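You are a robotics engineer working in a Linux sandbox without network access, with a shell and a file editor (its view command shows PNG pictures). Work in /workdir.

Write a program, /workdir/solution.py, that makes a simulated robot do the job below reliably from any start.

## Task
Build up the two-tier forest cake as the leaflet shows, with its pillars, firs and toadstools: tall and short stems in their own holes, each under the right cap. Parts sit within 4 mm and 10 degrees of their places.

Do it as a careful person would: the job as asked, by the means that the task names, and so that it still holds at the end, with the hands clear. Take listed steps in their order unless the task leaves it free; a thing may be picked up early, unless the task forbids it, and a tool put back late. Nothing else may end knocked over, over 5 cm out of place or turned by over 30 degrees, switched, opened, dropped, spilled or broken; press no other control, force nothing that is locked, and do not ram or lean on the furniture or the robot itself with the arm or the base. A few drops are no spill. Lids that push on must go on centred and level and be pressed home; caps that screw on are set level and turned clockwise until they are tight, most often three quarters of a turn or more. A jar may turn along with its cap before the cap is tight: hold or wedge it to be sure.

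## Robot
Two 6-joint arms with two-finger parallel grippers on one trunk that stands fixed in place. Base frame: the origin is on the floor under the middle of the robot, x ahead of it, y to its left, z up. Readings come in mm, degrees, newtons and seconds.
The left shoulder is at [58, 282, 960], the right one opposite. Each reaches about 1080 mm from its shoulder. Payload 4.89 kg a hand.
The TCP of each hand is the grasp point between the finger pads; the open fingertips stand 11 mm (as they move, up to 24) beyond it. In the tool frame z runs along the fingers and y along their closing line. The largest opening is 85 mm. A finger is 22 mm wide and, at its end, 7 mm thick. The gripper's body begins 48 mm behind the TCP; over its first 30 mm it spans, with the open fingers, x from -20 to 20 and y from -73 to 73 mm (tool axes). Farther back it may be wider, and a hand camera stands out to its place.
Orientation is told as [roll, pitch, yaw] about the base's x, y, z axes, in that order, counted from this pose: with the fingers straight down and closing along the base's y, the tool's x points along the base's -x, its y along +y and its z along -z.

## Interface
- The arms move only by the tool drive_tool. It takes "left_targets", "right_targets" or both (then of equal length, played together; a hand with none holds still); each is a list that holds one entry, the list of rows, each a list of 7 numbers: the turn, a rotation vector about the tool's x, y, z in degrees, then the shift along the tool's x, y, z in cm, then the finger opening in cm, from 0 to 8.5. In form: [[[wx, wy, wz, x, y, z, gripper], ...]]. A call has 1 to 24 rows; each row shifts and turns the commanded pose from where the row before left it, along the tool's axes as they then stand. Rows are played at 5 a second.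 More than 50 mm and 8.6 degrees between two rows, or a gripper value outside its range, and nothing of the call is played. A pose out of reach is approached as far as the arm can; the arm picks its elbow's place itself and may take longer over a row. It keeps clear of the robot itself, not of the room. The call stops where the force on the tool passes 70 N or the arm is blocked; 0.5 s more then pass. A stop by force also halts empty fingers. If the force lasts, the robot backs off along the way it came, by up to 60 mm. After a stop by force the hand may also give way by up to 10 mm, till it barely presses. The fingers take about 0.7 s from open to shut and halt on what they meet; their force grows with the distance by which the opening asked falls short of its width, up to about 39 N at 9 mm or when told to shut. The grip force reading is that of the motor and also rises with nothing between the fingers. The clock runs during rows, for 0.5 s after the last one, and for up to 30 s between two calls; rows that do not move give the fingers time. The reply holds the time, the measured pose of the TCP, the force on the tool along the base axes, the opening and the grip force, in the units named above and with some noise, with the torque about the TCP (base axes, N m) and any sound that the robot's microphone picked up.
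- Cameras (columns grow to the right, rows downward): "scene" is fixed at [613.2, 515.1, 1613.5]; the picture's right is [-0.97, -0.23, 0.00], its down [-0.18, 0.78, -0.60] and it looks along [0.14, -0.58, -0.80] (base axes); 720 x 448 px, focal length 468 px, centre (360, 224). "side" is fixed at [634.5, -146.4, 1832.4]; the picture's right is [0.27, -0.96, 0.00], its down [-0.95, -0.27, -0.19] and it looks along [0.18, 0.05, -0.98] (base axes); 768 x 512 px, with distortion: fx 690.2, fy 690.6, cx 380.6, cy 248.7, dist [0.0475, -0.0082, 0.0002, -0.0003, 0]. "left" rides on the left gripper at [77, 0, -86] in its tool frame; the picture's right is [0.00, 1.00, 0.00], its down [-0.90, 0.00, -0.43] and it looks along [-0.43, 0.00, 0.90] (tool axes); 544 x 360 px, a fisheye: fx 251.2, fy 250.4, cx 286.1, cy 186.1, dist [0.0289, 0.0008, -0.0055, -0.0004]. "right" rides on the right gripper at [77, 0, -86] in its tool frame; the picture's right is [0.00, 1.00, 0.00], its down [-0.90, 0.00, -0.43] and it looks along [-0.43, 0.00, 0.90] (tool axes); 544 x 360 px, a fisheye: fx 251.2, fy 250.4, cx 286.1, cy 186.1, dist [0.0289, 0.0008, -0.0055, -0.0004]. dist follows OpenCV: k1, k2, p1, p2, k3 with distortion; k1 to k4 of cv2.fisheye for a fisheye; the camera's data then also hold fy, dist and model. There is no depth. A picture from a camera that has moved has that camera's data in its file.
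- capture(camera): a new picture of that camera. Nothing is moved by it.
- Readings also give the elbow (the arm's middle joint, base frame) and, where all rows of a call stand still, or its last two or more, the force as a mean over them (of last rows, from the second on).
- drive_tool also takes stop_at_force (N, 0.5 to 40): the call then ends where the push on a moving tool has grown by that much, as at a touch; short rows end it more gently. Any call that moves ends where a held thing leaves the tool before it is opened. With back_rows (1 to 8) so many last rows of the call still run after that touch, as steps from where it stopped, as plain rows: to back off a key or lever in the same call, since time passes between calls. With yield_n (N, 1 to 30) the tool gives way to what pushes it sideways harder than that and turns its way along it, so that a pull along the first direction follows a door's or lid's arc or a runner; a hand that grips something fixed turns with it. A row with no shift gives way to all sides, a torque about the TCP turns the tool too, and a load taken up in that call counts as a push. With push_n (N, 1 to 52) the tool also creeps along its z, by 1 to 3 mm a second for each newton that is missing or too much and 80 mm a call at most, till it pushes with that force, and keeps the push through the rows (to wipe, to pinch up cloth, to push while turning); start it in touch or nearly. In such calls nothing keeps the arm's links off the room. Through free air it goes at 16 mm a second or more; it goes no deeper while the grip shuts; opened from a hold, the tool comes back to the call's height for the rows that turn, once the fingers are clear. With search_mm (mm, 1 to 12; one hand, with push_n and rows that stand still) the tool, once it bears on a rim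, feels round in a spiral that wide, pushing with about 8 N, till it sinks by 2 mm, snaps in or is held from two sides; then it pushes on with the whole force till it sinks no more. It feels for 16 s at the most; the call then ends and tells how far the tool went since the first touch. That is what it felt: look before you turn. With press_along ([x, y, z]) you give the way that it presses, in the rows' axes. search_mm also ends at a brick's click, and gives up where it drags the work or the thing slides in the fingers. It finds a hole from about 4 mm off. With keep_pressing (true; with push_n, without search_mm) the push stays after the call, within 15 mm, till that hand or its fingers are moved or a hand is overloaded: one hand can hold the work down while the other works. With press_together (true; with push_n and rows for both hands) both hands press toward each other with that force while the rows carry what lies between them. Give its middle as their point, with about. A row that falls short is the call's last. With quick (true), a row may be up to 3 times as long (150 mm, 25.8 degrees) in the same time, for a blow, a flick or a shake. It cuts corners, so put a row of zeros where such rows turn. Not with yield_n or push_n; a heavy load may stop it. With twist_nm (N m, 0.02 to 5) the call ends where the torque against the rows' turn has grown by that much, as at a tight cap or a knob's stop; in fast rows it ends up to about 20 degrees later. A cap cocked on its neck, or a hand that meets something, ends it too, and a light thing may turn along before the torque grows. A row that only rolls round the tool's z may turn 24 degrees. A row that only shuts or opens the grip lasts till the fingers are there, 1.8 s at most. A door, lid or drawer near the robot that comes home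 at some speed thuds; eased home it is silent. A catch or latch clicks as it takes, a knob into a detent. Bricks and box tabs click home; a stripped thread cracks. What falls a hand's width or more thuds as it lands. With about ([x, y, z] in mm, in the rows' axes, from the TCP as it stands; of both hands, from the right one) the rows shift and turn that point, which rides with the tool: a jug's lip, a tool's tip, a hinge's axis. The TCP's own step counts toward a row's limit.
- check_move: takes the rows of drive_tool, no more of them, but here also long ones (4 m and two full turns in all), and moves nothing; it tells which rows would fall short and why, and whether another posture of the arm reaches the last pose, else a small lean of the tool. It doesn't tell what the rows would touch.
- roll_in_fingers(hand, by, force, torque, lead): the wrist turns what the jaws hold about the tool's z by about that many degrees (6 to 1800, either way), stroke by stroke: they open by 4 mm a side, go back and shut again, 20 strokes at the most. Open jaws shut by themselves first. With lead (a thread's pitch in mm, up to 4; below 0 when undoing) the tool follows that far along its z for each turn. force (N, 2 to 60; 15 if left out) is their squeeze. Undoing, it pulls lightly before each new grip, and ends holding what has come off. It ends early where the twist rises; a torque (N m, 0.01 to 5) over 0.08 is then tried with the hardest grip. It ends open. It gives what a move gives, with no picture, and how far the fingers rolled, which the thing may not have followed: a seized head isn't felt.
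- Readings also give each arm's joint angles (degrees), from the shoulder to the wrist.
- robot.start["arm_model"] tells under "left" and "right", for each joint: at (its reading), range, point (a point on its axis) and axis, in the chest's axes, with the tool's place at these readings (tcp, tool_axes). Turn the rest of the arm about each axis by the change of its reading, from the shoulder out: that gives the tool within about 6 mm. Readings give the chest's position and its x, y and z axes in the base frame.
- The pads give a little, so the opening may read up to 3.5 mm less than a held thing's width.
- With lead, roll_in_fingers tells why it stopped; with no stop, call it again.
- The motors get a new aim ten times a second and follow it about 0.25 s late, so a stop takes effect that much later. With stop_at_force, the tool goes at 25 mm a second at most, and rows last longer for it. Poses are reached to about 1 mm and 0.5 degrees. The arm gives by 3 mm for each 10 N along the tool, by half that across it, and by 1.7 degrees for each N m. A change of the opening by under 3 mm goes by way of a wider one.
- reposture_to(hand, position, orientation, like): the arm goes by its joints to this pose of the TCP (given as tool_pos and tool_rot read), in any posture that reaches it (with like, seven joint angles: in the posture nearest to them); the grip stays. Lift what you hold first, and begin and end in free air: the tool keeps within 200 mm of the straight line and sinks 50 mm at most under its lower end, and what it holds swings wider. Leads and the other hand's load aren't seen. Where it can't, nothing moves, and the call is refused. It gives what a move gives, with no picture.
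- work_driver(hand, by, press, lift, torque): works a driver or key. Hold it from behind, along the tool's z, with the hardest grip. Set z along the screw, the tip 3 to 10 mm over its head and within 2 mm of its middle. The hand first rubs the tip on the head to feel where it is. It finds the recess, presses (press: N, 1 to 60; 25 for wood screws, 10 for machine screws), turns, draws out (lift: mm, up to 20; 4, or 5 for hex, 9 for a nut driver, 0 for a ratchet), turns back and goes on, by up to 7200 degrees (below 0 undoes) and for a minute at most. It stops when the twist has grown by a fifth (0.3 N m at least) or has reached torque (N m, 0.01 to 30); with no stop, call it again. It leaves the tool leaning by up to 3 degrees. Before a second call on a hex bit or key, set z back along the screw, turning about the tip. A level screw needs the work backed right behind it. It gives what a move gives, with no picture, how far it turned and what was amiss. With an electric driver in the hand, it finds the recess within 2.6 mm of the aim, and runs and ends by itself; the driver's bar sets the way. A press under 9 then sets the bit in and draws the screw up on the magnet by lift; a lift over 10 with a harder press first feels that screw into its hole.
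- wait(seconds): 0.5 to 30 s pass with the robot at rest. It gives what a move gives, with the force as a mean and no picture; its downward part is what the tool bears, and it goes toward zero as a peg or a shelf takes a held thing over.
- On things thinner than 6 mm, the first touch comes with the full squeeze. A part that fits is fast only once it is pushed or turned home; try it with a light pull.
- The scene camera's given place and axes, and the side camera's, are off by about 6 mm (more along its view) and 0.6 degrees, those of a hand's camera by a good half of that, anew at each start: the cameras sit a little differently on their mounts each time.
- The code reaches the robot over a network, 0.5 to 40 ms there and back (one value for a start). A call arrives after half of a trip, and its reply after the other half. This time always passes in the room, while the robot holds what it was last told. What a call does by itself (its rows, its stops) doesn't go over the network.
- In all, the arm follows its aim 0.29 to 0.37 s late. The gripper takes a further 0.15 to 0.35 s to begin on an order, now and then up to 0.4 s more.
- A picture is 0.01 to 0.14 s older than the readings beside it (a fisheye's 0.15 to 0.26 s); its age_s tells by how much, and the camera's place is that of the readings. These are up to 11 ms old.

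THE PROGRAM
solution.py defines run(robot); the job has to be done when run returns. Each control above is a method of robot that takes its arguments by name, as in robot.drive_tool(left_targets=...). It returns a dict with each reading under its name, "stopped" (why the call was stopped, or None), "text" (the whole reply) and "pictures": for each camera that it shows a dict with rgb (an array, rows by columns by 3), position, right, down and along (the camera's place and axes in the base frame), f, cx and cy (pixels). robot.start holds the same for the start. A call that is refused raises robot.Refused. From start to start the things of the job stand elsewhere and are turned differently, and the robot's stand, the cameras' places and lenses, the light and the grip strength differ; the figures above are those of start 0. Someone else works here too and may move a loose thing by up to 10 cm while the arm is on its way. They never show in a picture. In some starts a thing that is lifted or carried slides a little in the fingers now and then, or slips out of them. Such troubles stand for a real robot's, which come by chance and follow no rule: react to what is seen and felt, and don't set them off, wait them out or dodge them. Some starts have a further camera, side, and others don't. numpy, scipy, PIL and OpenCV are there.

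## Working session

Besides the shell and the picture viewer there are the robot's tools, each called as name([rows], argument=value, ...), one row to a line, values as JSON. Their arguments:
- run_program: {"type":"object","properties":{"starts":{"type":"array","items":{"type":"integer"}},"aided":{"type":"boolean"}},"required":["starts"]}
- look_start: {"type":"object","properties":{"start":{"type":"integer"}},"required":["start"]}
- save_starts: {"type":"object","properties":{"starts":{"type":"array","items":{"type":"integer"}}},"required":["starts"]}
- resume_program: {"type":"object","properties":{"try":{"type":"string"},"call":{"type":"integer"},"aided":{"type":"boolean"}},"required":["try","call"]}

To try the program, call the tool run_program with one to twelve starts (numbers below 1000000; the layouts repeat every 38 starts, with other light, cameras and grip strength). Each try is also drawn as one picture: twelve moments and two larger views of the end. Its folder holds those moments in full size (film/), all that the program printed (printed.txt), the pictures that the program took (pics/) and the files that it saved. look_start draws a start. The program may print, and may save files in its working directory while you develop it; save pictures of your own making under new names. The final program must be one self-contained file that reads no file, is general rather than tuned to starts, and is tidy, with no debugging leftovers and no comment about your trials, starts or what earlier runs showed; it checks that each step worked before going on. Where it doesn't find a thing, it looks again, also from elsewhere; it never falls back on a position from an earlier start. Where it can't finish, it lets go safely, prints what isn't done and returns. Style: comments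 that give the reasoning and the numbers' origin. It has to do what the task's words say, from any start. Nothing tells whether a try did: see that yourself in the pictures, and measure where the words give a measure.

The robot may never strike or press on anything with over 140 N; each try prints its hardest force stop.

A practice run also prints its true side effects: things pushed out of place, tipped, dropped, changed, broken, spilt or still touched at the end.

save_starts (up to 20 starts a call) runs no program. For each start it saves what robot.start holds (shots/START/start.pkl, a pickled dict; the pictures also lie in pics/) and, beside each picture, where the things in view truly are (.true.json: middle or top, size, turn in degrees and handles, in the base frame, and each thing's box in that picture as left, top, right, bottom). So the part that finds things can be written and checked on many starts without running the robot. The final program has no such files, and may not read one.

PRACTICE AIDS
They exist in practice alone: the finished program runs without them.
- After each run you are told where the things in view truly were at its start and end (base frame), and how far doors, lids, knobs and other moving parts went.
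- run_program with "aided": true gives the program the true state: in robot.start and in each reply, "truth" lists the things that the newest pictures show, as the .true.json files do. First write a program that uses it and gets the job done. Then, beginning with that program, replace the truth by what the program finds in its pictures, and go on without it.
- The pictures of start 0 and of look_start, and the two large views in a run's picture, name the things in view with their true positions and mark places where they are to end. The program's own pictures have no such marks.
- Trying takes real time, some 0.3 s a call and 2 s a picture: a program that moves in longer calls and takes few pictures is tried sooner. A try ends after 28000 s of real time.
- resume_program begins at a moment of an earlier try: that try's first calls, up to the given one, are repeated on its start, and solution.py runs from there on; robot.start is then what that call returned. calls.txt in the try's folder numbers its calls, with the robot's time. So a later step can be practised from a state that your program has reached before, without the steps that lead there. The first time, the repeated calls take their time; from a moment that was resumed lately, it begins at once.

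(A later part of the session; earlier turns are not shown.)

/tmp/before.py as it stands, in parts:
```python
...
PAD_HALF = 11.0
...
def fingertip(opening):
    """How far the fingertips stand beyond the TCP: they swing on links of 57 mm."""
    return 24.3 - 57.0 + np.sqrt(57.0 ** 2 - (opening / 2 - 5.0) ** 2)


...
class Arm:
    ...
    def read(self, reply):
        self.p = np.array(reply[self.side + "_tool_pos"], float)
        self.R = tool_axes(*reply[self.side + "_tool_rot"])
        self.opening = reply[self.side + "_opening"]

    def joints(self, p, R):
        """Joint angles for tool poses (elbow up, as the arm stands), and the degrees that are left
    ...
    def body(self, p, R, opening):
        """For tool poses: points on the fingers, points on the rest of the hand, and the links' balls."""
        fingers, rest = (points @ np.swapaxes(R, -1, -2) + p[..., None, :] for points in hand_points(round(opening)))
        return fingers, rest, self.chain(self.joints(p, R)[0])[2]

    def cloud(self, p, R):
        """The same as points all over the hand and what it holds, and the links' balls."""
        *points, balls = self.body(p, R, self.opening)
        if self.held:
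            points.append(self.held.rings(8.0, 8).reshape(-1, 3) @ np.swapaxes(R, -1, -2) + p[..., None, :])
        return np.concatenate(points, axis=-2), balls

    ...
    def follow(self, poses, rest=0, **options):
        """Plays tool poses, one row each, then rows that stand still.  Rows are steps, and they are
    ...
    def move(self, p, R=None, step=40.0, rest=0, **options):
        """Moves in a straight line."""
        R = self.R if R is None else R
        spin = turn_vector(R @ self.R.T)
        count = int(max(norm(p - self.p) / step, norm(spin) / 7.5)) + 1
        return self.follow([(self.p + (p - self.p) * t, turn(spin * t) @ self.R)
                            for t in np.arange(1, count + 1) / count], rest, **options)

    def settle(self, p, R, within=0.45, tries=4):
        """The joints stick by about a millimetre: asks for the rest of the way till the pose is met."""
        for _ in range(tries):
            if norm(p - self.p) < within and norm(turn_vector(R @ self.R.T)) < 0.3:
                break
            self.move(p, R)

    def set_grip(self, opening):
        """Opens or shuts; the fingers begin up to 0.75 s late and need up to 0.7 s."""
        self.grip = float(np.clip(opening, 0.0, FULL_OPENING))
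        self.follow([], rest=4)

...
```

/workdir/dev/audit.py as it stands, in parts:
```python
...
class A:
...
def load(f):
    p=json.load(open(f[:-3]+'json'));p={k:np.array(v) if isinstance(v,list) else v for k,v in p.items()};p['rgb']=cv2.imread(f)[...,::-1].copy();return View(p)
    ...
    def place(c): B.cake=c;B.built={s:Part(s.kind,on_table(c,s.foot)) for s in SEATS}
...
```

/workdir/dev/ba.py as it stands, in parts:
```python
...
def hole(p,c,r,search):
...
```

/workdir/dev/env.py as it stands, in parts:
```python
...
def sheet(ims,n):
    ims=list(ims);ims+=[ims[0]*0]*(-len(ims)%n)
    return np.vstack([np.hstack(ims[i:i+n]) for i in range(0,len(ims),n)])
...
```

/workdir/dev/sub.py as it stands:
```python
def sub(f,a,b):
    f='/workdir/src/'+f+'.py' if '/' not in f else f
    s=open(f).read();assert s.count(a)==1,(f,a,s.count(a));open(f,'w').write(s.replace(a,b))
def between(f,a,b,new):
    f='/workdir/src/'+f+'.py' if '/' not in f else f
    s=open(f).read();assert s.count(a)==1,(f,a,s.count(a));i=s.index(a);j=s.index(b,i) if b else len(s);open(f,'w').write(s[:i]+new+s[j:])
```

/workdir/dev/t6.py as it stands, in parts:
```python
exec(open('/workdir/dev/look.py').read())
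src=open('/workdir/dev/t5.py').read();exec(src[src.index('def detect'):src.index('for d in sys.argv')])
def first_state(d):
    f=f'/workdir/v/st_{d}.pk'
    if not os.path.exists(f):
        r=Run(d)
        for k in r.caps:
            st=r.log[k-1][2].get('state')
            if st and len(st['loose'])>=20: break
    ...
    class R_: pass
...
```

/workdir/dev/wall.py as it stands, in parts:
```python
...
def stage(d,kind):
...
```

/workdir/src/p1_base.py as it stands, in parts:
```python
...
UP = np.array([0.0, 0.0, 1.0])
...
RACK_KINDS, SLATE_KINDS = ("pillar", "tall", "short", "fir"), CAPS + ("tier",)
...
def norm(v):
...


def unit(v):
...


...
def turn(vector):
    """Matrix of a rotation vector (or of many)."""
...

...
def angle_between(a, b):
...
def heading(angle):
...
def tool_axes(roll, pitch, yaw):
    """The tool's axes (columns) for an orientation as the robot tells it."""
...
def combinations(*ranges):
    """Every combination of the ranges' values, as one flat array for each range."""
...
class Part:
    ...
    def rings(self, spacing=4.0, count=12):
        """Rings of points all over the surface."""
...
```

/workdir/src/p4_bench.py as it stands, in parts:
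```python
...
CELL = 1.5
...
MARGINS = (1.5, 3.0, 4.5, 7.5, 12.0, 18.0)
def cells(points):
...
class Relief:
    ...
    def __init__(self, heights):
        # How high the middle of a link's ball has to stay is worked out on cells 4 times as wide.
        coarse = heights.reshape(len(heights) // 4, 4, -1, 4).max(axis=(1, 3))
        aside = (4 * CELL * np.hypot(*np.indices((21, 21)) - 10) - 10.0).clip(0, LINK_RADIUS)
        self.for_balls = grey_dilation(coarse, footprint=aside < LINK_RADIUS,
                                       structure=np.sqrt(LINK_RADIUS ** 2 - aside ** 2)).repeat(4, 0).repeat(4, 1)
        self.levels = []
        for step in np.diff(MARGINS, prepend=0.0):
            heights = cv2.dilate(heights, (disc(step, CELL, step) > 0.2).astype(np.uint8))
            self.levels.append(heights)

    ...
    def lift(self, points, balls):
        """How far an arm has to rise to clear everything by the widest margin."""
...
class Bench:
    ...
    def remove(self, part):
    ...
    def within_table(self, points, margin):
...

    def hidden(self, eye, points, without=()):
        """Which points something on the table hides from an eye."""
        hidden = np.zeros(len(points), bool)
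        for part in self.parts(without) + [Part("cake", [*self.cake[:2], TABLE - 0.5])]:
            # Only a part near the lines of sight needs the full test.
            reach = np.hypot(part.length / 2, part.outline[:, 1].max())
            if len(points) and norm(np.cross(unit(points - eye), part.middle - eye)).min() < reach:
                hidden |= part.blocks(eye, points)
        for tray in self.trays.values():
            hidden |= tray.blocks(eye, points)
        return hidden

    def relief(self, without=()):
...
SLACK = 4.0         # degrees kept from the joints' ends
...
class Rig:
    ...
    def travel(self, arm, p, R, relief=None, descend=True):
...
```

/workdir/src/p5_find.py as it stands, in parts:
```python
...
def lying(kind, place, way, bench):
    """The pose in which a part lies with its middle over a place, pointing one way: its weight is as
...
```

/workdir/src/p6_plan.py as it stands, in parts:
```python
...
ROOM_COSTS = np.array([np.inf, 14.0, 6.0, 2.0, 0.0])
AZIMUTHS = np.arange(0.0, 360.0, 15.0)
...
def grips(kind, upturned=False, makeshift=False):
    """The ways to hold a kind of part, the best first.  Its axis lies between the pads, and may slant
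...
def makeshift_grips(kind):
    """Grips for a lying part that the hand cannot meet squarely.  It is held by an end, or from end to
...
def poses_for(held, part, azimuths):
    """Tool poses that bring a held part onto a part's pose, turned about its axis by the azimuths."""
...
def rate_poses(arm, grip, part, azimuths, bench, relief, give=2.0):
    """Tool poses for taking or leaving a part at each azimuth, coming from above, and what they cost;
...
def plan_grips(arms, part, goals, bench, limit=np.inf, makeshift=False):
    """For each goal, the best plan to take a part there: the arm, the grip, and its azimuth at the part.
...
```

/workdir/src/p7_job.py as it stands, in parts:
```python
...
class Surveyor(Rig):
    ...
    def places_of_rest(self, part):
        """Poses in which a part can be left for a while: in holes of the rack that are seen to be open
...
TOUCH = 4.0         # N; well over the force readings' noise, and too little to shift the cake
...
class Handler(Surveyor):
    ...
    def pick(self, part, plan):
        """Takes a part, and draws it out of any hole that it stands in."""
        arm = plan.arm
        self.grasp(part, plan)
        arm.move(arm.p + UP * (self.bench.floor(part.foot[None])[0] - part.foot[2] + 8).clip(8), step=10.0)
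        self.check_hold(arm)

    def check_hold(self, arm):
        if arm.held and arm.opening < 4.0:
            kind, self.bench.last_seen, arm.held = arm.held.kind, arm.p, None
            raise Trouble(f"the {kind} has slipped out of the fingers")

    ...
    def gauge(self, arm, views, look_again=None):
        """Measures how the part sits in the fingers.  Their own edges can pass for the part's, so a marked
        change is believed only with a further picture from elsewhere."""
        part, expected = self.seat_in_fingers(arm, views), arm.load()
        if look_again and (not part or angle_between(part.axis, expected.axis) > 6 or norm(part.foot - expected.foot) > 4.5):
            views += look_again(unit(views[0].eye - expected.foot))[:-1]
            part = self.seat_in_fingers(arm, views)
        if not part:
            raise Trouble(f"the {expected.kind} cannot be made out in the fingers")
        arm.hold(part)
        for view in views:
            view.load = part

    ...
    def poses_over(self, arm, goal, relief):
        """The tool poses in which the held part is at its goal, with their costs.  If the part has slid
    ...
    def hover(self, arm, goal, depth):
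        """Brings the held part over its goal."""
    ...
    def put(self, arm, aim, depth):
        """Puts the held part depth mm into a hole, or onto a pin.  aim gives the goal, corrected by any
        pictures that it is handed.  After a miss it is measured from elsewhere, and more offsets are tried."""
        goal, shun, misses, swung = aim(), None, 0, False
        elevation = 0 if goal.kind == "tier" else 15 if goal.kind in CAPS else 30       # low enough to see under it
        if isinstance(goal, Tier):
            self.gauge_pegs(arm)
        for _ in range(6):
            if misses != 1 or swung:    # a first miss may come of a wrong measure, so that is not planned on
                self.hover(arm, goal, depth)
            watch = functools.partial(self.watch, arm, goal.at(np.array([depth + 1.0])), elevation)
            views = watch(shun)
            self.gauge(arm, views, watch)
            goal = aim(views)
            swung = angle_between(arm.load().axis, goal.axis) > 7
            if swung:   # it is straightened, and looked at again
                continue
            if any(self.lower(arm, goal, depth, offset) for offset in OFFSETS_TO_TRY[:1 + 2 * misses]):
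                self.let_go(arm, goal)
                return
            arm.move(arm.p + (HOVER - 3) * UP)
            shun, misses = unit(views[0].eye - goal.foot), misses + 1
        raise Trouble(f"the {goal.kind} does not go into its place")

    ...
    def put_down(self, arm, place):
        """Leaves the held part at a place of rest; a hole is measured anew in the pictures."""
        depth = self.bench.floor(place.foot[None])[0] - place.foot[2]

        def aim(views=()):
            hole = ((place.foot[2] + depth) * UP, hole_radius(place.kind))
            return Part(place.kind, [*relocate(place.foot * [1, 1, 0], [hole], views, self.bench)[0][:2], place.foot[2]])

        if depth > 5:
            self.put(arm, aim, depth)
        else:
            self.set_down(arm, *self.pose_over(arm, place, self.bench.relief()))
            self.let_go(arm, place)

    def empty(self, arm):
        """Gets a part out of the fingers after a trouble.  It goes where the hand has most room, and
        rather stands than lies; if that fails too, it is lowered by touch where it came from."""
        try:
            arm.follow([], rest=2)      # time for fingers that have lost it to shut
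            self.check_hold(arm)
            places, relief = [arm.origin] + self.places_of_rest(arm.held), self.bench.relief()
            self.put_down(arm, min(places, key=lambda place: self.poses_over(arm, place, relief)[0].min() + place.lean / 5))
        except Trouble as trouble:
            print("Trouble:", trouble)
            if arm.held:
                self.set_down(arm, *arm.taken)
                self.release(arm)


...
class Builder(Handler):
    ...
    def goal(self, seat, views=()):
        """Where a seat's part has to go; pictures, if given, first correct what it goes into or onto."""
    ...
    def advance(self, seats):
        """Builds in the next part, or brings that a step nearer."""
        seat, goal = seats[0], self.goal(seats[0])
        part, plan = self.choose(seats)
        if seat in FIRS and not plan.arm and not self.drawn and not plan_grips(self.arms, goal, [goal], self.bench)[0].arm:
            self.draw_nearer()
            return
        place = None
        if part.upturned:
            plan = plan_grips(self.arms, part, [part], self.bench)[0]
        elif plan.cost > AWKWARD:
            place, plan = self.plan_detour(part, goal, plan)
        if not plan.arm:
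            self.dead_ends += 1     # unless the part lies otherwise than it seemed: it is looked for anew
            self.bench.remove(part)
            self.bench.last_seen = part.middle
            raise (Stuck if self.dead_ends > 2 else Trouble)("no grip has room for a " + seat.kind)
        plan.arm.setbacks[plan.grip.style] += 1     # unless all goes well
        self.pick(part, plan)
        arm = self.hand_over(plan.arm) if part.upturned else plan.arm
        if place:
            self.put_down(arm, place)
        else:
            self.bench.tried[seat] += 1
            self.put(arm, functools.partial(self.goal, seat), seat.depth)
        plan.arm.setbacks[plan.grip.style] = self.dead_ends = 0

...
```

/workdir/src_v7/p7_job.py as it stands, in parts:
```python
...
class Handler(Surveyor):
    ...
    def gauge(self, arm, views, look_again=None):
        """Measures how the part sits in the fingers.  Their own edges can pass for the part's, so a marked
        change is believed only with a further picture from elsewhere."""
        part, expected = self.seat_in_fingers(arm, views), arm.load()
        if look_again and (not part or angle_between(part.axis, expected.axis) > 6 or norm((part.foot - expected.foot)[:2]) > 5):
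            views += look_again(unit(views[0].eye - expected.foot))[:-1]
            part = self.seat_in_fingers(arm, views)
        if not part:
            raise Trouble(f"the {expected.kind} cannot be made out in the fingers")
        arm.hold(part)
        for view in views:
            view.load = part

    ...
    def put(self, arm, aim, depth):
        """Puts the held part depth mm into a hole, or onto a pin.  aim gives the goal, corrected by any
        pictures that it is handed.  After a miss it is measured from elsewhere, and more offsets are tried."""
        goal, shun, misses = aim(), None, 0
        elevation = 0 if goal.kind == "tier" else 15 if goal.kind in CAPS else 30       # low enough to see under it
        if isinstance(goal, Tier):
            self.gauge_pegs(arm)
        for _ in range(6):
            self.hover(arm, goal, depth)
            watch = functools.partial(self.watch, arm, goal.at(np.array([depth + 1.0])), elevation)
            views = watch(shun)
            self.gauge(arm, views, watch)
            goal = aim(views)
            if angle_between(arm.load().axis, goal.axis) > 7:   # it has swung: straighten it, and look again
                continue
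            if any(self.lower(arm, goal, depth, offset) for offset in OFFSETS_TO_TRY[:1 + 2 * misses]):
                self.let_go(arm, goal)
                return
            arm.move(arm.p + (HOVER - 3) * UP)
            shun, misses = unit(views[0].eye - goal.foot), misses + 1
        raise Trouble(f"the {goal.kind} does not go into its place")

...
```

```bash
cd /workdir && cat >> dev/wall.py <<'P'
def why(b,p):
    B=b.bench;rel=B.relief([p]);out={}
    for g in grips(p.kind)+[g for g in makeshift_grips(p.kind) if not g.skew]:
        for a in b.arms:
            c,P,R=rate_poses(a,g,p,AZIMUTHS,B,rel);key=(g.height);o=out.setdefault(key,collections.Counter())
            P0,_=poses_for(g.held,p,AZIMUTHS);ok=(P[:,2]-P0[:,2]<2);o['floor']+=int(ok.sum());ok&=a.joints(P,R)[1]>SLACK;o['reach']+=int(ok.sum())
            if ok.any():
                f,r,bl=a.body(P[ok],R[ok],g.opening)
                F=np.all(f[...,2]>rel.levels[0][cells(f)],-1);o['fingers']+=int(F.sum());F&=np.all(r[...,2]>rel.levels[2][cells(r)]+MARGINS[2],-1);o['rest']+=int(F.sum())
            o['all']+=int(np.isfinite(c).sum())
    return {k:tuple(v.values()) for k,v in out.items()}
def picture(b,p,half=110):
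    B=b.bench;H=B.relief().levels[0];i,j=cells(p.middle);n=int(half/CELL);im=np.clip((H[max(i-n,0):i+n,j-n:j+n]-730)*2.2,0,255).astype(np.uint8)
    return cv2.resize(im[::-1,::-1],(300,300),interpolation=cv2.INTER_NEAREST)
P
cat > dev/tmp.py <<'P'
exec(open('/workdir/dev/wall.py').read())
ims=[]
for d,kind,x,y,a in [('029_start278','short',780,223,52),('026_start243','fir',813,-165,-60),('026_start247','short',916,26,18),('026_start251','tall',912,317,-24),('026_start251','fir',790,-280,65),('026_start256','tall',993,129,-158),('026_start257','short',837,65,-27),('026_start265','tall',782,117,47)]:
    b,seat=stage(d,kind);B=b.bench;p=lying(kind,np.array([x,y,740.]),heading(float(a)),B);B.loose.append(p)
    pl=b.places_of_rest(p);ly=[q for q in pl if q.lean>45];sec=[round(min(plan_grips(b.arms,q,[b.goal(seat)],B,60)[0].cost,99)) for q in ly[:12]]
    print(d[-3:],kind,why(b,p),len(pl),len(ly),sec,flush=True);ims.append(picture(b,p))
cv2.imwrite('/workdir/v/a.png',sheet(ims,4))
P
timeout 570 python3 dev/tmp.py
```

```text
278 short {26.0: (2116, 72, 0, 4, 0), 24.0: (1932, 46, 0, 2, 0), np.float64(21.0): (24, 0, 0), 5.0: (12, 6, 0, 0, 0), 39.0: (516, 13, 0, 6, 0)} 43 36 [60, 60, 30, 60, 35, 29, 24, 31, 60, 60, 43, 60]
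243 fir {28.0: (3872, 296, 22, 108, 22), 43.5: (1764, 70, 3, 36, 3), 58.4: (1384, 45, 0, 4, 0), np.float64(39.35): (360, 30, 0, 0, 0), 18.0: (932, 185, 21, 57, 21), 5.0: (1200, 225, 5, 25, 5)} 40 28 [60, 60, 60, 60, 60, 60, 60, 60, 60, 60, 60, 60]
247 short {26.0: (2148, 4, 0, 0, 0), 24.0: (2156, 6, 0, 0, 0), np.float64(21.0): (276, 10, 0, 0, 0), 5.0: (492, 14, 0, 0, 0), 39.0: (516, 0, 0)} 41 34 [60, 60, 60, 60, 32, 30, 60, 60, 60, 60, 42, 32]
251 tall {28.0: (2288, 56, 0, 0, 0), 36.0: (1940, 24, 0, 0, 0), np.float64(32.5): (244, 26, 0, 0, 0), 5.0: (1384, 98, 0, 0, 0), 62.0: (352, 0, 0)} 43 34 [60, 60, 60, 60, 60, 60, 60, 60, 60, 60, 33, 33]
251 fir {28.0: (3900, 339, 30, 118, 30), 43.5: (1764, 64, 2, 26, 2), 58.4: (1376, 44, 0, 4, 0), np.float64(39.35): (100, 17, 0, 0, 0), 18.0: (1248, 290, 34, 95, 34), 5.0: (1528, 347, 44, 103, 46)} 48 36 [60, 60, 60, 60, 60, 60, 60, 60, 60, 60, 60, 60]
256 tall {28.0: (1936, 48, 0, 0, 0), 36.0: (1936, 56, 0, 0, 0), np.float64(32.5): (452, 16, 0, 8, 0), 5.0: (1384, 154, 0, 0, 0), 62.0: (656, 75, 0, 8, 0)} 41 32 [60, 60, 46, 60, 38, 33, 23, 25, 60, 60, 60, 60]
257 short {26.0: (1380, 8, 0, 0, 0), 24.0: (1416, 10, 0, 0, 0), np.float64(21.0): (228, 36, 0, 0, 0), 5.0: (1328, 154, 0, 0, 0), 39.0: (304, 0, 0)} 35 28 [60, 60, 60, 60, 60, 60, 60, 60, 60, 60, 60, 60]
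265 tall {28.0: (1852, 84, 0, 0, 0), 36.0: (1940, 84, 0, 0, 0), np.float64(32.5): (236, 39, 0, 0, 0), 5.0: (764, 157, 0, 0, 0), 62.0: (404, 18, 0, 0, 0)} 45 36 [60, 60, 38, 60, 30, 25, 21, 27, 60, 60, 60, 60]
```

View /workdir/v/a.png

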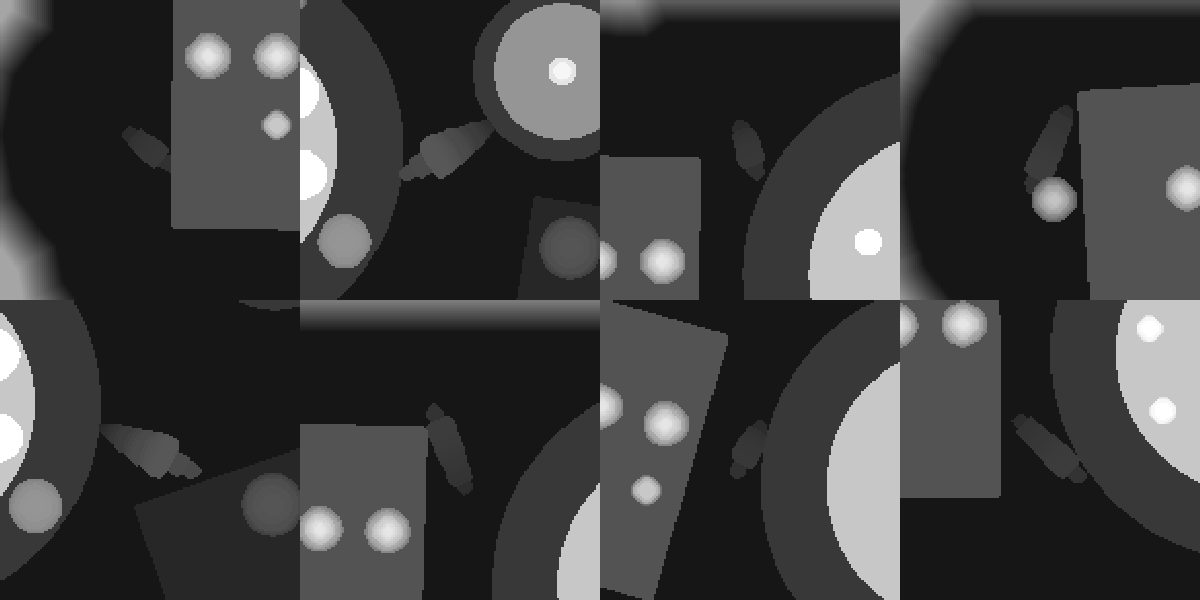

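```bash
cd /workdir && cp src_v7/*.py src/ && cat > dev/e.py <<'P'
exec(open('/workdir/dev/sub.py').read())
# ---- a second look after an apparent slide
sub('p7_job','''norm((part.foot - expected.foot)[:2]) > 5):''','''norm(part.foot - expected.foot) > 4.5):''')
sub('p7_job','''        for _ in range(6):
            self.hover(arm, goal, depth)
''','''        for _ in range(6):
            if misses != 1 or swung:    # a first miss may come of a wrong measure, so nothing is planned on that
                self.hover(arm, goal, depth)
''')
sub('p7_job','''        goal, shun, misses = aim(), None, 0
''','''        goal, shun, misses, swung = aim(), None, 0, False
''')
sub('p7_job','''            goal = aim(views)
            if angle_between(arm.load().axis, goal.axis) > 7:   # it has swung: straighten it, and look again
''','''            goal = aim(views)
            swung = angle_between(arm.load().axis, goal.axis) > 7
            if swung:   # it is straightened, and looked at again
''')
# ---- not back on its peg
sub('p4_bench','''    def hidden(self, eye, points, without=()):''','''    def depth(self, part):
        """How far a part's foot is under the surface: over 5 mm only in a hole."""
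        return self.floor(part.foot[None])[0] - part.foot[2]

    def hidden(self, eye, points, without=()):''')
sub('p7_job','''(self.bench.floor(part.foot[None])[0] - part.foot[2] + 8).clip(8)''','''max(self.bench.depth(part) + 8, 8)''')
sub('p7_job','''        depth = self.bench.floor(place.foot[None])[0] - place.foot[2]
''','''        depth = self.bench.depth(place)
''')
between('p7_job','    def empty(self, arm):','        except Trouble as trouble:','''    def empty(self, arm):
        """Gets a part out of the fingers after a trouble.  It goes where the hand has most room: rather
        in a hole than lying, and last of all balanced on its peg, from where it may topple anywhere.  If
        that fails too, it is lowered by touch where it came from."""
        def cost(place):
            balanced = place.kind in RACK_KINDS and place.lean < 20 and self.bench.depth(place) < 5
            return self.poses_over(arm, place, relief)[0].min() + place.lean / 5 + 50 * balanced

        try:
            arm.follow([], rest=2)      # time for fingers that have lost it to shut
            self.check_hold(arm)
            places, relief = [arm.origin] + self.places_of_rest(arm.held), self.bench.relief()
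            self.put_down(arm, min(places, key=cost))
''')
# ---- pushing
open('/workdir/src/p6_plan.py','a').write('''

def push_ways(part, bench, relief):
    """The shifts by which a part can slide without meeting anything, with their costs, the best first.
    It should end with nothing high round it, on its own level, and near the robot; and a long part
    keeps its course best when it is pushed on its flank."""
    surface, floor, found = part.rings(6.0, 8).reshape(-1, 3), bench.floor(part.middle[None])[0], []
    radius, spoke = combinations((15, 35, 55), AZIMUTHS)
    for way in heading(AZIMUTHS):
        for length in range(10, 111, 10):
            moved, middle = surface + length * way, part.middle + length * way
            # It may begin in touch with something, and what it rests on is not in its way.
            met = relief.heights[cells(moved)] > np.maximum(moved[:, 2], floor) + 2
            if met.mean() > 0.04 or not bench.within_table(moved, 35.0):
                break
            around = relief.levels[-1][cells(middle + radius[:, None] * heading(spoke))] - floor
            found += [(np.average(around.clip(0, 80), weights=1 / radius) + floor - bench.floor(middle[None])[0]
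                       + (length + middle[0] - part.middle[0]) / 25 + 6 * abs(way @ part.axis), length * way)] * (length >= 30)
    return sorted(found, key=lambda pair: pair[0])


def plan_push(arms, part, bench):
    """How shut fingers can push a part out of a tight spot: the arm, its first pose and the shift; or None.
    Unlike a grip, a push leaves the hand free to turn and lean as it finds room."""
    cleared, whole = bench.relief([part]), bench.relief()
    yaw, toward, lean, aside = combinations(AZIMUTHS, np.arange(0, 360, 60), (0, 15, 30), (0, -7, 7))
    yaw, toward, lean, aside = (values[(lean > 0) | (toward == 0)] for values in (yaw, toward, lean, aside))
    R = turn(heading(toward) * lean[:, None]) @ tool_axes(0, 0, yaw)
    # From the TCP to the middle of the fingers' end, whose lowest corner passes 2.5 mm over the floor.
    tip = fingertip(0.0) * R[..., 2] - np.outer(abs(R[:, 2]) @ [PAD_HALF, 7.0, 0.0] + 2.5, UP)
    surface, best = part.rings(3.0, 12).reshape(-1, 3) - part.middle, (np.inf, None)
    for cost, shift in push_ways(part, bench, cleared):
        if cost > best[0]:
            break
        way, side = unit(shift), np.cross(UP, unit(shift))
        behind = np.max(-surface[abs(surface @ side) < 16] @ way) + 16
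        p = np.append(part.middle[:2], bench.floor(part.middle[None])) - behind * way + np.outer(aside, side) - tip
        stations = [(0.0, whole)] + [(length, cleared) for length in np.linspace(10, behind - 10 + norm(shift), 8)]
        for arm in arms:
            costs = cost + lean / 10 + abs(aside) / 3
            for length, relief in stations:
                k = np.flatnonzero(costs < best[0])
                k = k[arm.joints(p[k] + length * way + [[[0, 0, 0]], [[0, 0, 70]]], R[k])[1].min(axis=0) > SLACK]
                room = np.zeros(len(p), int)
                room[k] = relief.room(*arm.body(p[k] + length * way, R[k], 0.0))
                costs = costs + ROOM_COSTS[room] / 4
            k = costs.argmin()
            if costs[k] < best[0]:
                best = (costs[k], (arm, p[k], R[k], stations[-1][0] * way))
    return best[1]
''')
sub('p4_bench','''        # How high the middle of a link's ball''','''        self.heights = heights
        # How high the middle of a link's ball''')
sub('p7_job','''    def check_hold(self, arm):''','''    def push(self, part):
        """Pushes a part into the open, if there is a way.  It may roll or turn, so it is then looked for anew."""
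        bench = self.bench
        plan = plan_push(self.arms, part, bench) if bench.depth(part) < 5 or part.lean > 45 else None
        if plan:
            arm, p, R, shift = plan
            arm.set_grip(0.0)
            relief = bench.relief()
            self.travel(arm, p + UP * relief.lift(*arm.cloud(p, R)), R, relief, descend=False)
            arm.settle(np.append(p[:2], arm.p[2]), R, 0.8, 2)
            if not arm.move(p, R, stop_at_force=TOUCH):
                arm.move(p + shift, R, step=10.0, stop_at_force=TOUCH)
            arm.move(arm.p + 35 * UP, step=15.0)

    def check_hold(self, arm):''')
between('p7_job','            self.dead_ends += 1 ','        plan.arm.setbacks[plan.grip.style] += 1','''            self.dead_ends += 1
            if self.dead_ends > 1:      # at first it is only looked for anew, as it may lie otherwise than it seemed
                self.push(part)
            self.bench.remove(part)
            self.bench.last_seen = part.middle
            raise (Stuck if self.dead_ends > 6 else Trouble)("no grip has room for a " + seat.kind)
''')
P
python3 dev/e.py && cat > dev/tmp.py <<'P'
exec(open('/workdir/dev/wall.py').read())
ims=[]
for d,kind,x,y,a in [('029_start278','short',780,223,52),('026_start243','fir',813,-165,-60),('026_start247','short',916,26,18),('026_start251','tall',912,317,-24),('026_start251','fir',790,-280,65),('026_start256','tall',993,129,-158),('026_start257','short',837,65,-27),('026_start265','tall',782,117,47),('026_start256','short',797,177,-89),('026_start260','tall',750,255,90),('026_start261','fir',847,357,-171),('029_start278','short',850,214,0)]:
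    b,seat=stage(d,kind);B=b.bench;p=lying(kind,np.array([x,y,740.]),heading(float(a)),B);B.loose.append(p)
    t=time.time();plan=plan_push(b.arms,p,B);t=time.time()-t;im=cv2.cvtColor(picture(b,p,130),cv2.COLOR_GRAY2BGR)
    if plan:
        arm,P,R,shift=plan;tipc=P+fingertip(0.)*R[:,2];px=lambda q:tuple((150-(q-p.middle)[1::-1]*150/130).astype(int))
        cv2.arrowedLine(im,px(tipc),px(tipc+shift),(0,255,255),2);cv2.line(im,px(P-75*R[:,2]-74*R[:,1]),px(P-75*R[:,2]+74*R[:,1]),(255,0,255),1)
        print(d[-3:],kind,arm.side,tipc.round(),shift.round(),'lean',round(angle_between(R[:,2],-UP)),round(t,1),flush=True)
    else: print(d[-3:],kind,None,round(t,1),len(push_ways(p,B,B.relief([p]))))
    ims.append(im)
cv2.imwrite('/workdir/v/a.png',sheet(ims,4))
P
timeout 570 python3 dev/tmp.py
```

```text
278 short left [808. 223. 745.] [-84.  22.   0.] lean 15 1.5
243 fir right [ 846. -165.  742.] [-133.    0.    0.] lean 0 0.6
247 short right [889.  42. 746.] [ 45. -26.   0.] lean 15 1.7
251 tall None 2.6 71
251 fir right [ 764. -265.  745.] [ 43. -25.   0.] lean 15 0.3
256 tall None 1.2 55
257 short left [875.  62. 742.] [-132.   35.    0.] lean 0 0.3
265 tall left [823. 135. 742.] [-91. -25.   0.] lean 0 1.2
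256 short left [790. 214. 746.] [ -0. -97.   0.] lean 15 3.7
260 tall left [743. 206. 746.] [  0. 129.   0.] lean 15 3.6
261 fir left [899. 350. 745.] [-108.   29.    0.] lean 15 3.0
278 short left [813. 221. 745.] [137.   0.   0.] lean 15 4.6
```

View /workdir/v/a.png

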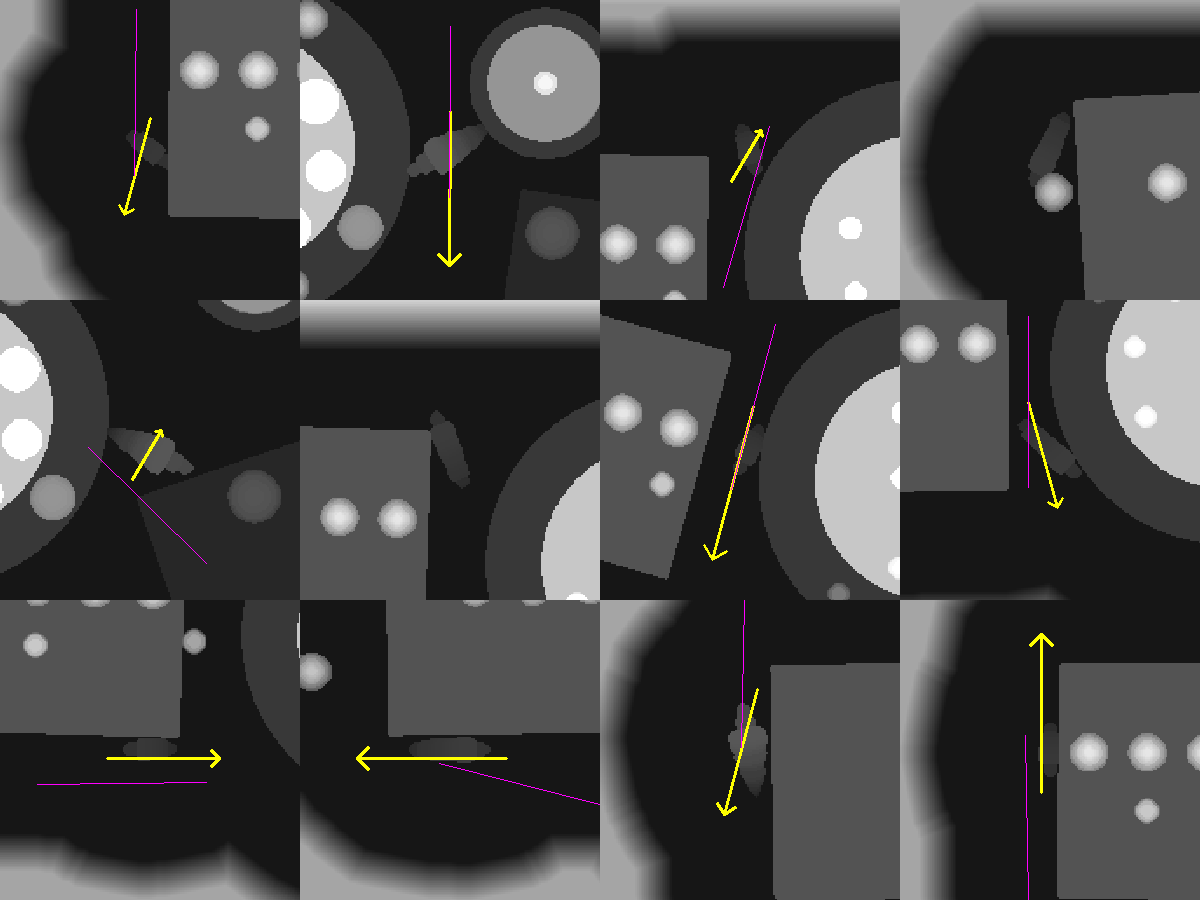

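```bash
cd /workdir && ls && wc -l src/*.py && diff -ru src_v7 src | head -400
```

```text
dev
final_v7.py
pics
runs
shots
solution.py
src
src_v1
src_v2
src_v3
src_v4
src_v5
src_v6
src_v7
start0
v
   321 src/p1_base.py
   196 src/p2_arm.py
   224 src/p3_view.py
   305 src/p4_bench.py
   358 src/p5_find.py
   157 src/p6_plan.py
   680 src/p7_job.py
  2241 total
diff -ru src_v7/p4_bench.py src/p4_bench.py
--- src_v7/p4_bench.py	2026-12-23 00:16:58.442457376 +0000
+++ src/p4_bench.py	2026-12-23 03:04:14.950334136 +0000
@@ -17,6 +17,7 @@
     goes straight up and down, so a pose is free if all of the hand is above the relief."""
 
     def __init__(self, heights):
+        self.heights = heights
         # How high the middle of a link's ball has to stay is worked out on cells 4 times as wide.
         coarse = heights.reshape(len(heights) // 4, 4, -1, 4).max(axis=(1, 3))
         aside = (4 * CELL * np.hypot(*np.indices((21, 21)) - 10) - 10.0).clip(0, LINK_RADIUS)
@@ -104,6 +105,10 @@
             height[distance < CAKE_RADIUS] = CAKE_TOP
         return height
 
+    def depth(self, part):
+        """How far a part's foot is under the surface: over 5 mm only in a hole."""
+        return self.floor(part.foot[None])[0] - part.foot[2]
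+
     def hidden(self, eye, points, without=()):
         """Which points something on the table hides from an eye."""
         hidden = np.zeros(len(points), bool)
diff -ru src_v7/p6_plan.py src/p6_plan.py
--- src_v7/p6_plan.py	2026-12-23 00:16:58.442523996 +0000
+++ src/p6_plan.py	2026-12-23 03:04:14.950238266 +0000
@@ -105,3 +105,53 @@
                 if total < plans[k].cost:
                     plans[k] = Plan(total, arm, grip, AZIMUTHS[taking.argmin()])
     return plans
+
+
+def push_ways(part, bench, relief):
+    """The shifts by which a part can slide without meeting anything, with their costs, the best first.
+    It should end with nothing high round it, on its own level, and near the robot; and a long part
+    keeps its course best when it is pushed on its flank."""
+    surface, floor, found = part.rings(6.0, 8).reshape(-1, 3), bench.floor(part.middle[None])[0], []
+    radius, spoke = combinations((15, 35, 55), AZIMUTHS)
+    for way in heading(AZIMUTHS):
+        for length in range(10, 111, 10):
+            moved, middle = surface + length * way, part.middle + length * way
+            # It may begin in touch with something, and what it rests on is not in its way.
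+            met = relief.heights[cells(moved)] > np.maximum(moved[:, 2], floor) + 2
+            if met.mean() > 0.04 or not bench.within_table(moved, 35.0):
+                break
+            around = relief.levels[-1][cells(middle + radius[:, None] * heading(spoke))] - floor
+            found += [(np.average(around.clip(0, 80), weights=1 / radius) + floor - bench.floor(middle[None])[0]
+                       + (length + middle[0] - part.middle[0]) / 25 + 6 * abs(way @ part.axis), length * way)] * (length >= 30)
+    return sorted(found, key=lambda pair: pair[0])
+
+
+def plan_push(arms, part, bench):
+    """How shut fingers can push a part out of a tight spot: the arm, its first pose and the shift; or None.
+    Unlike a grip, a push leaves the hand free to turn and lean as it finds room."""
+    cleared, whole = bench.relief([part]), bench.relief()
+    yaw, toward, lean, aside = combinations(AZIMUTHS, np.arange(0, 360, 60), (0, 15, 30), (0, -7, 7))
+    yaw, toward, lean, aside = (values[(lean > 0) | (toward == 0)] for values in (yaw, toward, lean, aside))
+    R = turn(heading(toward) * lean[:, None]) @ tool_axes(0, 0, yaw)
+    # From the TCP to the middle of the fingers' end, whose lowest corner passes 2.5 mm over the floor.
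+    tip = fingertip(0.0) * R[..., 2] - np.outer(abs(R[:, 2]) @ [PAD_HALF, 7.0, 0.0] + 2.5, UP)
+    surface, best = part.rings(3.0, 12).reshape(-1, 3) - part.middle, (np.inf, None)
+    for cost, shift in push_ways(part, bench, cleared):
+        if cost > best[0]:
+            break
+        way, side = unit(shift), np.cross(UP, unit(shift))
+        behind = np.max(-surface[abs(surface @ side) < 16] @ way) + 16
+        p = np.append(part.middle[:2], bench.floor(part.middle[None])) - behind * way + np.outer(aside, side) - tip
+        stations = [(0.0, whole)] + [(length, cleared) for length in np.linspace(10, behind - 10 + norm(shift), 8)]
+        for arm in arms:
+            costs = cost + lean / 10 + abs(aside) / 3
+            for length, relief in stations:
+                k = np.flatnonzero(costs < best[0])
+                k = k[arm.joints(p[k] + length * way + [[[0, 0, 0]], [[0, 0, 70]]], R[k])[1].min(axis=0) > SLACK]
+                room = np.zeros(len(p), int)
+                room[k] = relief.room(*arm.body(p[k] + length * way, R[k], 0.0))
+                costs = costs + ROOM_COSTS[room] / 4
+            k = costs.argmin()
+            if costs[k] < best[0]:
+                best = (costs[k], (arm, p[k], R[k], stations[-1][0] * way))
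+    return best[1]
diff -ru src_v7/p7_job.py src/p7_job.py
--- src_v7/p7_job.py	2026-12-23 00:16:58.442538696 +0000
+++ src/p7_job.py	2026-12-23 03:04:14.950526726 +0000
@@ -256,9 +256,23 @@
         """Takes a part, and draws it out of any hole that it stands in."""
         arm = plan.arm
         self.grasp(part, plan)
-        arm.move(arm.p + UP * (self.bench.floor(part.foot[None])[0] - part.foot[2] + 8).clip(8), step=10.0)
+        arm.move(arm.p + UP * max(self.bench.depth(part) + 8, 8), step=10.0)
         self.check_hold(arm)
 
+    def push(self, part):
+        """Pushes a part into the open, if there is a way.  It may roll or turn, so it is then looked for anew."""
+        bench = self.bench
+        plan = plan_push(self.arms, part, bench) if bench.depth(part) < 5 or part.lean > 45 else None
+        if plan:
+            arm, p, R, shift = plan
+            arm.set_grip(0.0)
+            relief = bench.relief()
+            self.travel(arm, p + UP * relief.lift(*arm.cloud(p, R)), R, relief, descend=False)
+            arm.settle(np.append(p[:2], arm.p[2]), R, 0.8, 2)
+            if not arm.move(p, R, stop_at_force=TOUCH):
+                arm.move(p + shift, R, step=10.0, stop_at_force=TOUCH)
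+            arm.move(arm.p + 35 * UP, step=15.0)
+
     def check_hold(self, arm):
         if arm.held and arm.opening < 4.0:
             kind, self.bench.last_seen, arm.held = arm.held.kind, arm.p, None
@@ -304,7 +318,7 @@
         """Measures how the part sits in the fingers.  Their own edges can pass for the part's, so a marked
         change is believed only with a further picture from elsewhere."""
         part, expected = self.seat_in_fingers(arm, views), arm.load()
-        if look_again and (not part or angle_between(part.axis, expected.axis) > 6 or norm((part.foot - expected.foot)[:2]) > 5):
+        if look_again and (not part or angle_between(part.axis, expected.axis) > 6 or norm(part.foot - expected.foot) > 4.5):
             views += look_again(unit(views[0].eye - expected.foot))[:-1]
             part = self.seat_in_fingers(arm, views)
         if not part:
@@ -415,17 +429,19 @@
     def put(self, arm, aim, depth):
         """Puts the held part depth mm into a hole, or onto a pin.  aim gives the goal, corrected by any
         pictures that it is handed.  After a miss it is measured from elsewhere, and more offsets are tried."""
-        goal, shun, misses = aim(), None, 0
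+        goal, shun, misses, swung = aim(), None, 0, False
         elevation = 0 if goal.kind == "tier" else 15 if goal.kind in CAPS else 30       # low enough to see under it
         if isinstance(goal, Tier):
             self.gauge_pegs(arm)
         for _ in range(6):
-            self.hover(arm, goal, depth)
+            if misses != 1 or swung:    # a first miss may come of a wrong measure, so nothing is planned on that
+                self.hover(arm, goal, depth)
             watch = functools.partial(self.watch, arm, goal.at(np.array([depth + 1.0])), elevation)
             views = watch(shun)
             self.gauge(arm, views, watch)
             goal = aim(views)
-            if angle_between(arm.load().axis, goal.axis) > 7:   # it has swung: straighten it, and look again
+            swung = angle_between(arm.load().axis, goal.axis) > 7
+            if swung:   # it is straightened, and looked at again
                 continue
             if any(self.lower(arm, goal, depth, offset) for offset in OFFSETS_TO_TRY[:1 + 2 * misses]):
                 self.let_go(arm, goal)
@@ -458,7 +474,7 @@
 
     def put_down(self, arm, place):
         """Leaves the held part at a place of rest; a hole is measured anew in the pictures."""
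-        depth = self.bench.floor(place.foot[None])[0] - place.foot[2]
+        depth = self.bench.depth(place)
 
         def aim(views=()):
             hole = ((place.foot[2] + depth) * UP, hole_radius(place.kind))
@@ -471,13 +487,18 @@
             self.let_go(arm, place)
 
     def empty(self, arm):
-        """Gets a part out of the fingers after a trouble.  It goes where the hand has most room, and
-        rather stands than lies; if that fails too, it is lowered by touch where it came from."""
+        """Gets a part out of the fingers after a trouble.  It goes where the hand has most room: rather
+        in a hole than lying, and last of all balanced on its peg, from where it may topple anywhere.  If
+        that fails too, it is lowered by touch where it came from."""
+        def cost(place):
+            balanced = place.kind in RACK_KINDS and place.lean < 20 and self.bench.depth(place) < 5
+            return self.poses_over(arm, place, relief)[0].min() + place.lean / 5 + 50 * balanced
+
         try:
             arm.follow([], rest=2)      # time for fingers that have lost it to shut
             self.check_hold(arm)
             places, relief = [arm.origin] + self.places_of_rest(arm.held), self.bench.relief()
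-            self.put_down(arm, min(places, key=lambda place: self.poses_over(arm, place, relief)[0].min() + place.lean / 5))
+            self.put_down(arm, min(places, key=cost))
         except Trouble as trouble:
             print("Trouble:", trouble)
             if arm.held:
@@ -585,10 +606,12 @@
         elif plan.cost > AWKWARD:
             place, plan = self.plan_detour(part, goal, plan)
         if not plan.arm:
-            self.dead_ends += 1     # unless the part lies otherwise than it seemed: it is looked for anew
+            self.dead_ends += 1
+            if self.dead_ends > 1:      # at first it is only looked for anew, as it may lie otherwise than it seemed
+                self.push(part)
             self.bench.remove(part)
             self.bench.last_seen = part.middle
-            raise (Stuck if self.dead_ends > 2 else Trouble)("no grip has room for a " + seat.kind)
+            raise (Stuck if self.dead_ends > 6 else Trouble)("no grip has room for a " + seat.kind)
         plan.arm.setbacks[plan.grip.style] += 1     # unless all goes well
         self.pick(part, plan)
         arm = self.hand_over(plan.arm) if part.upturned else plan.arm
```

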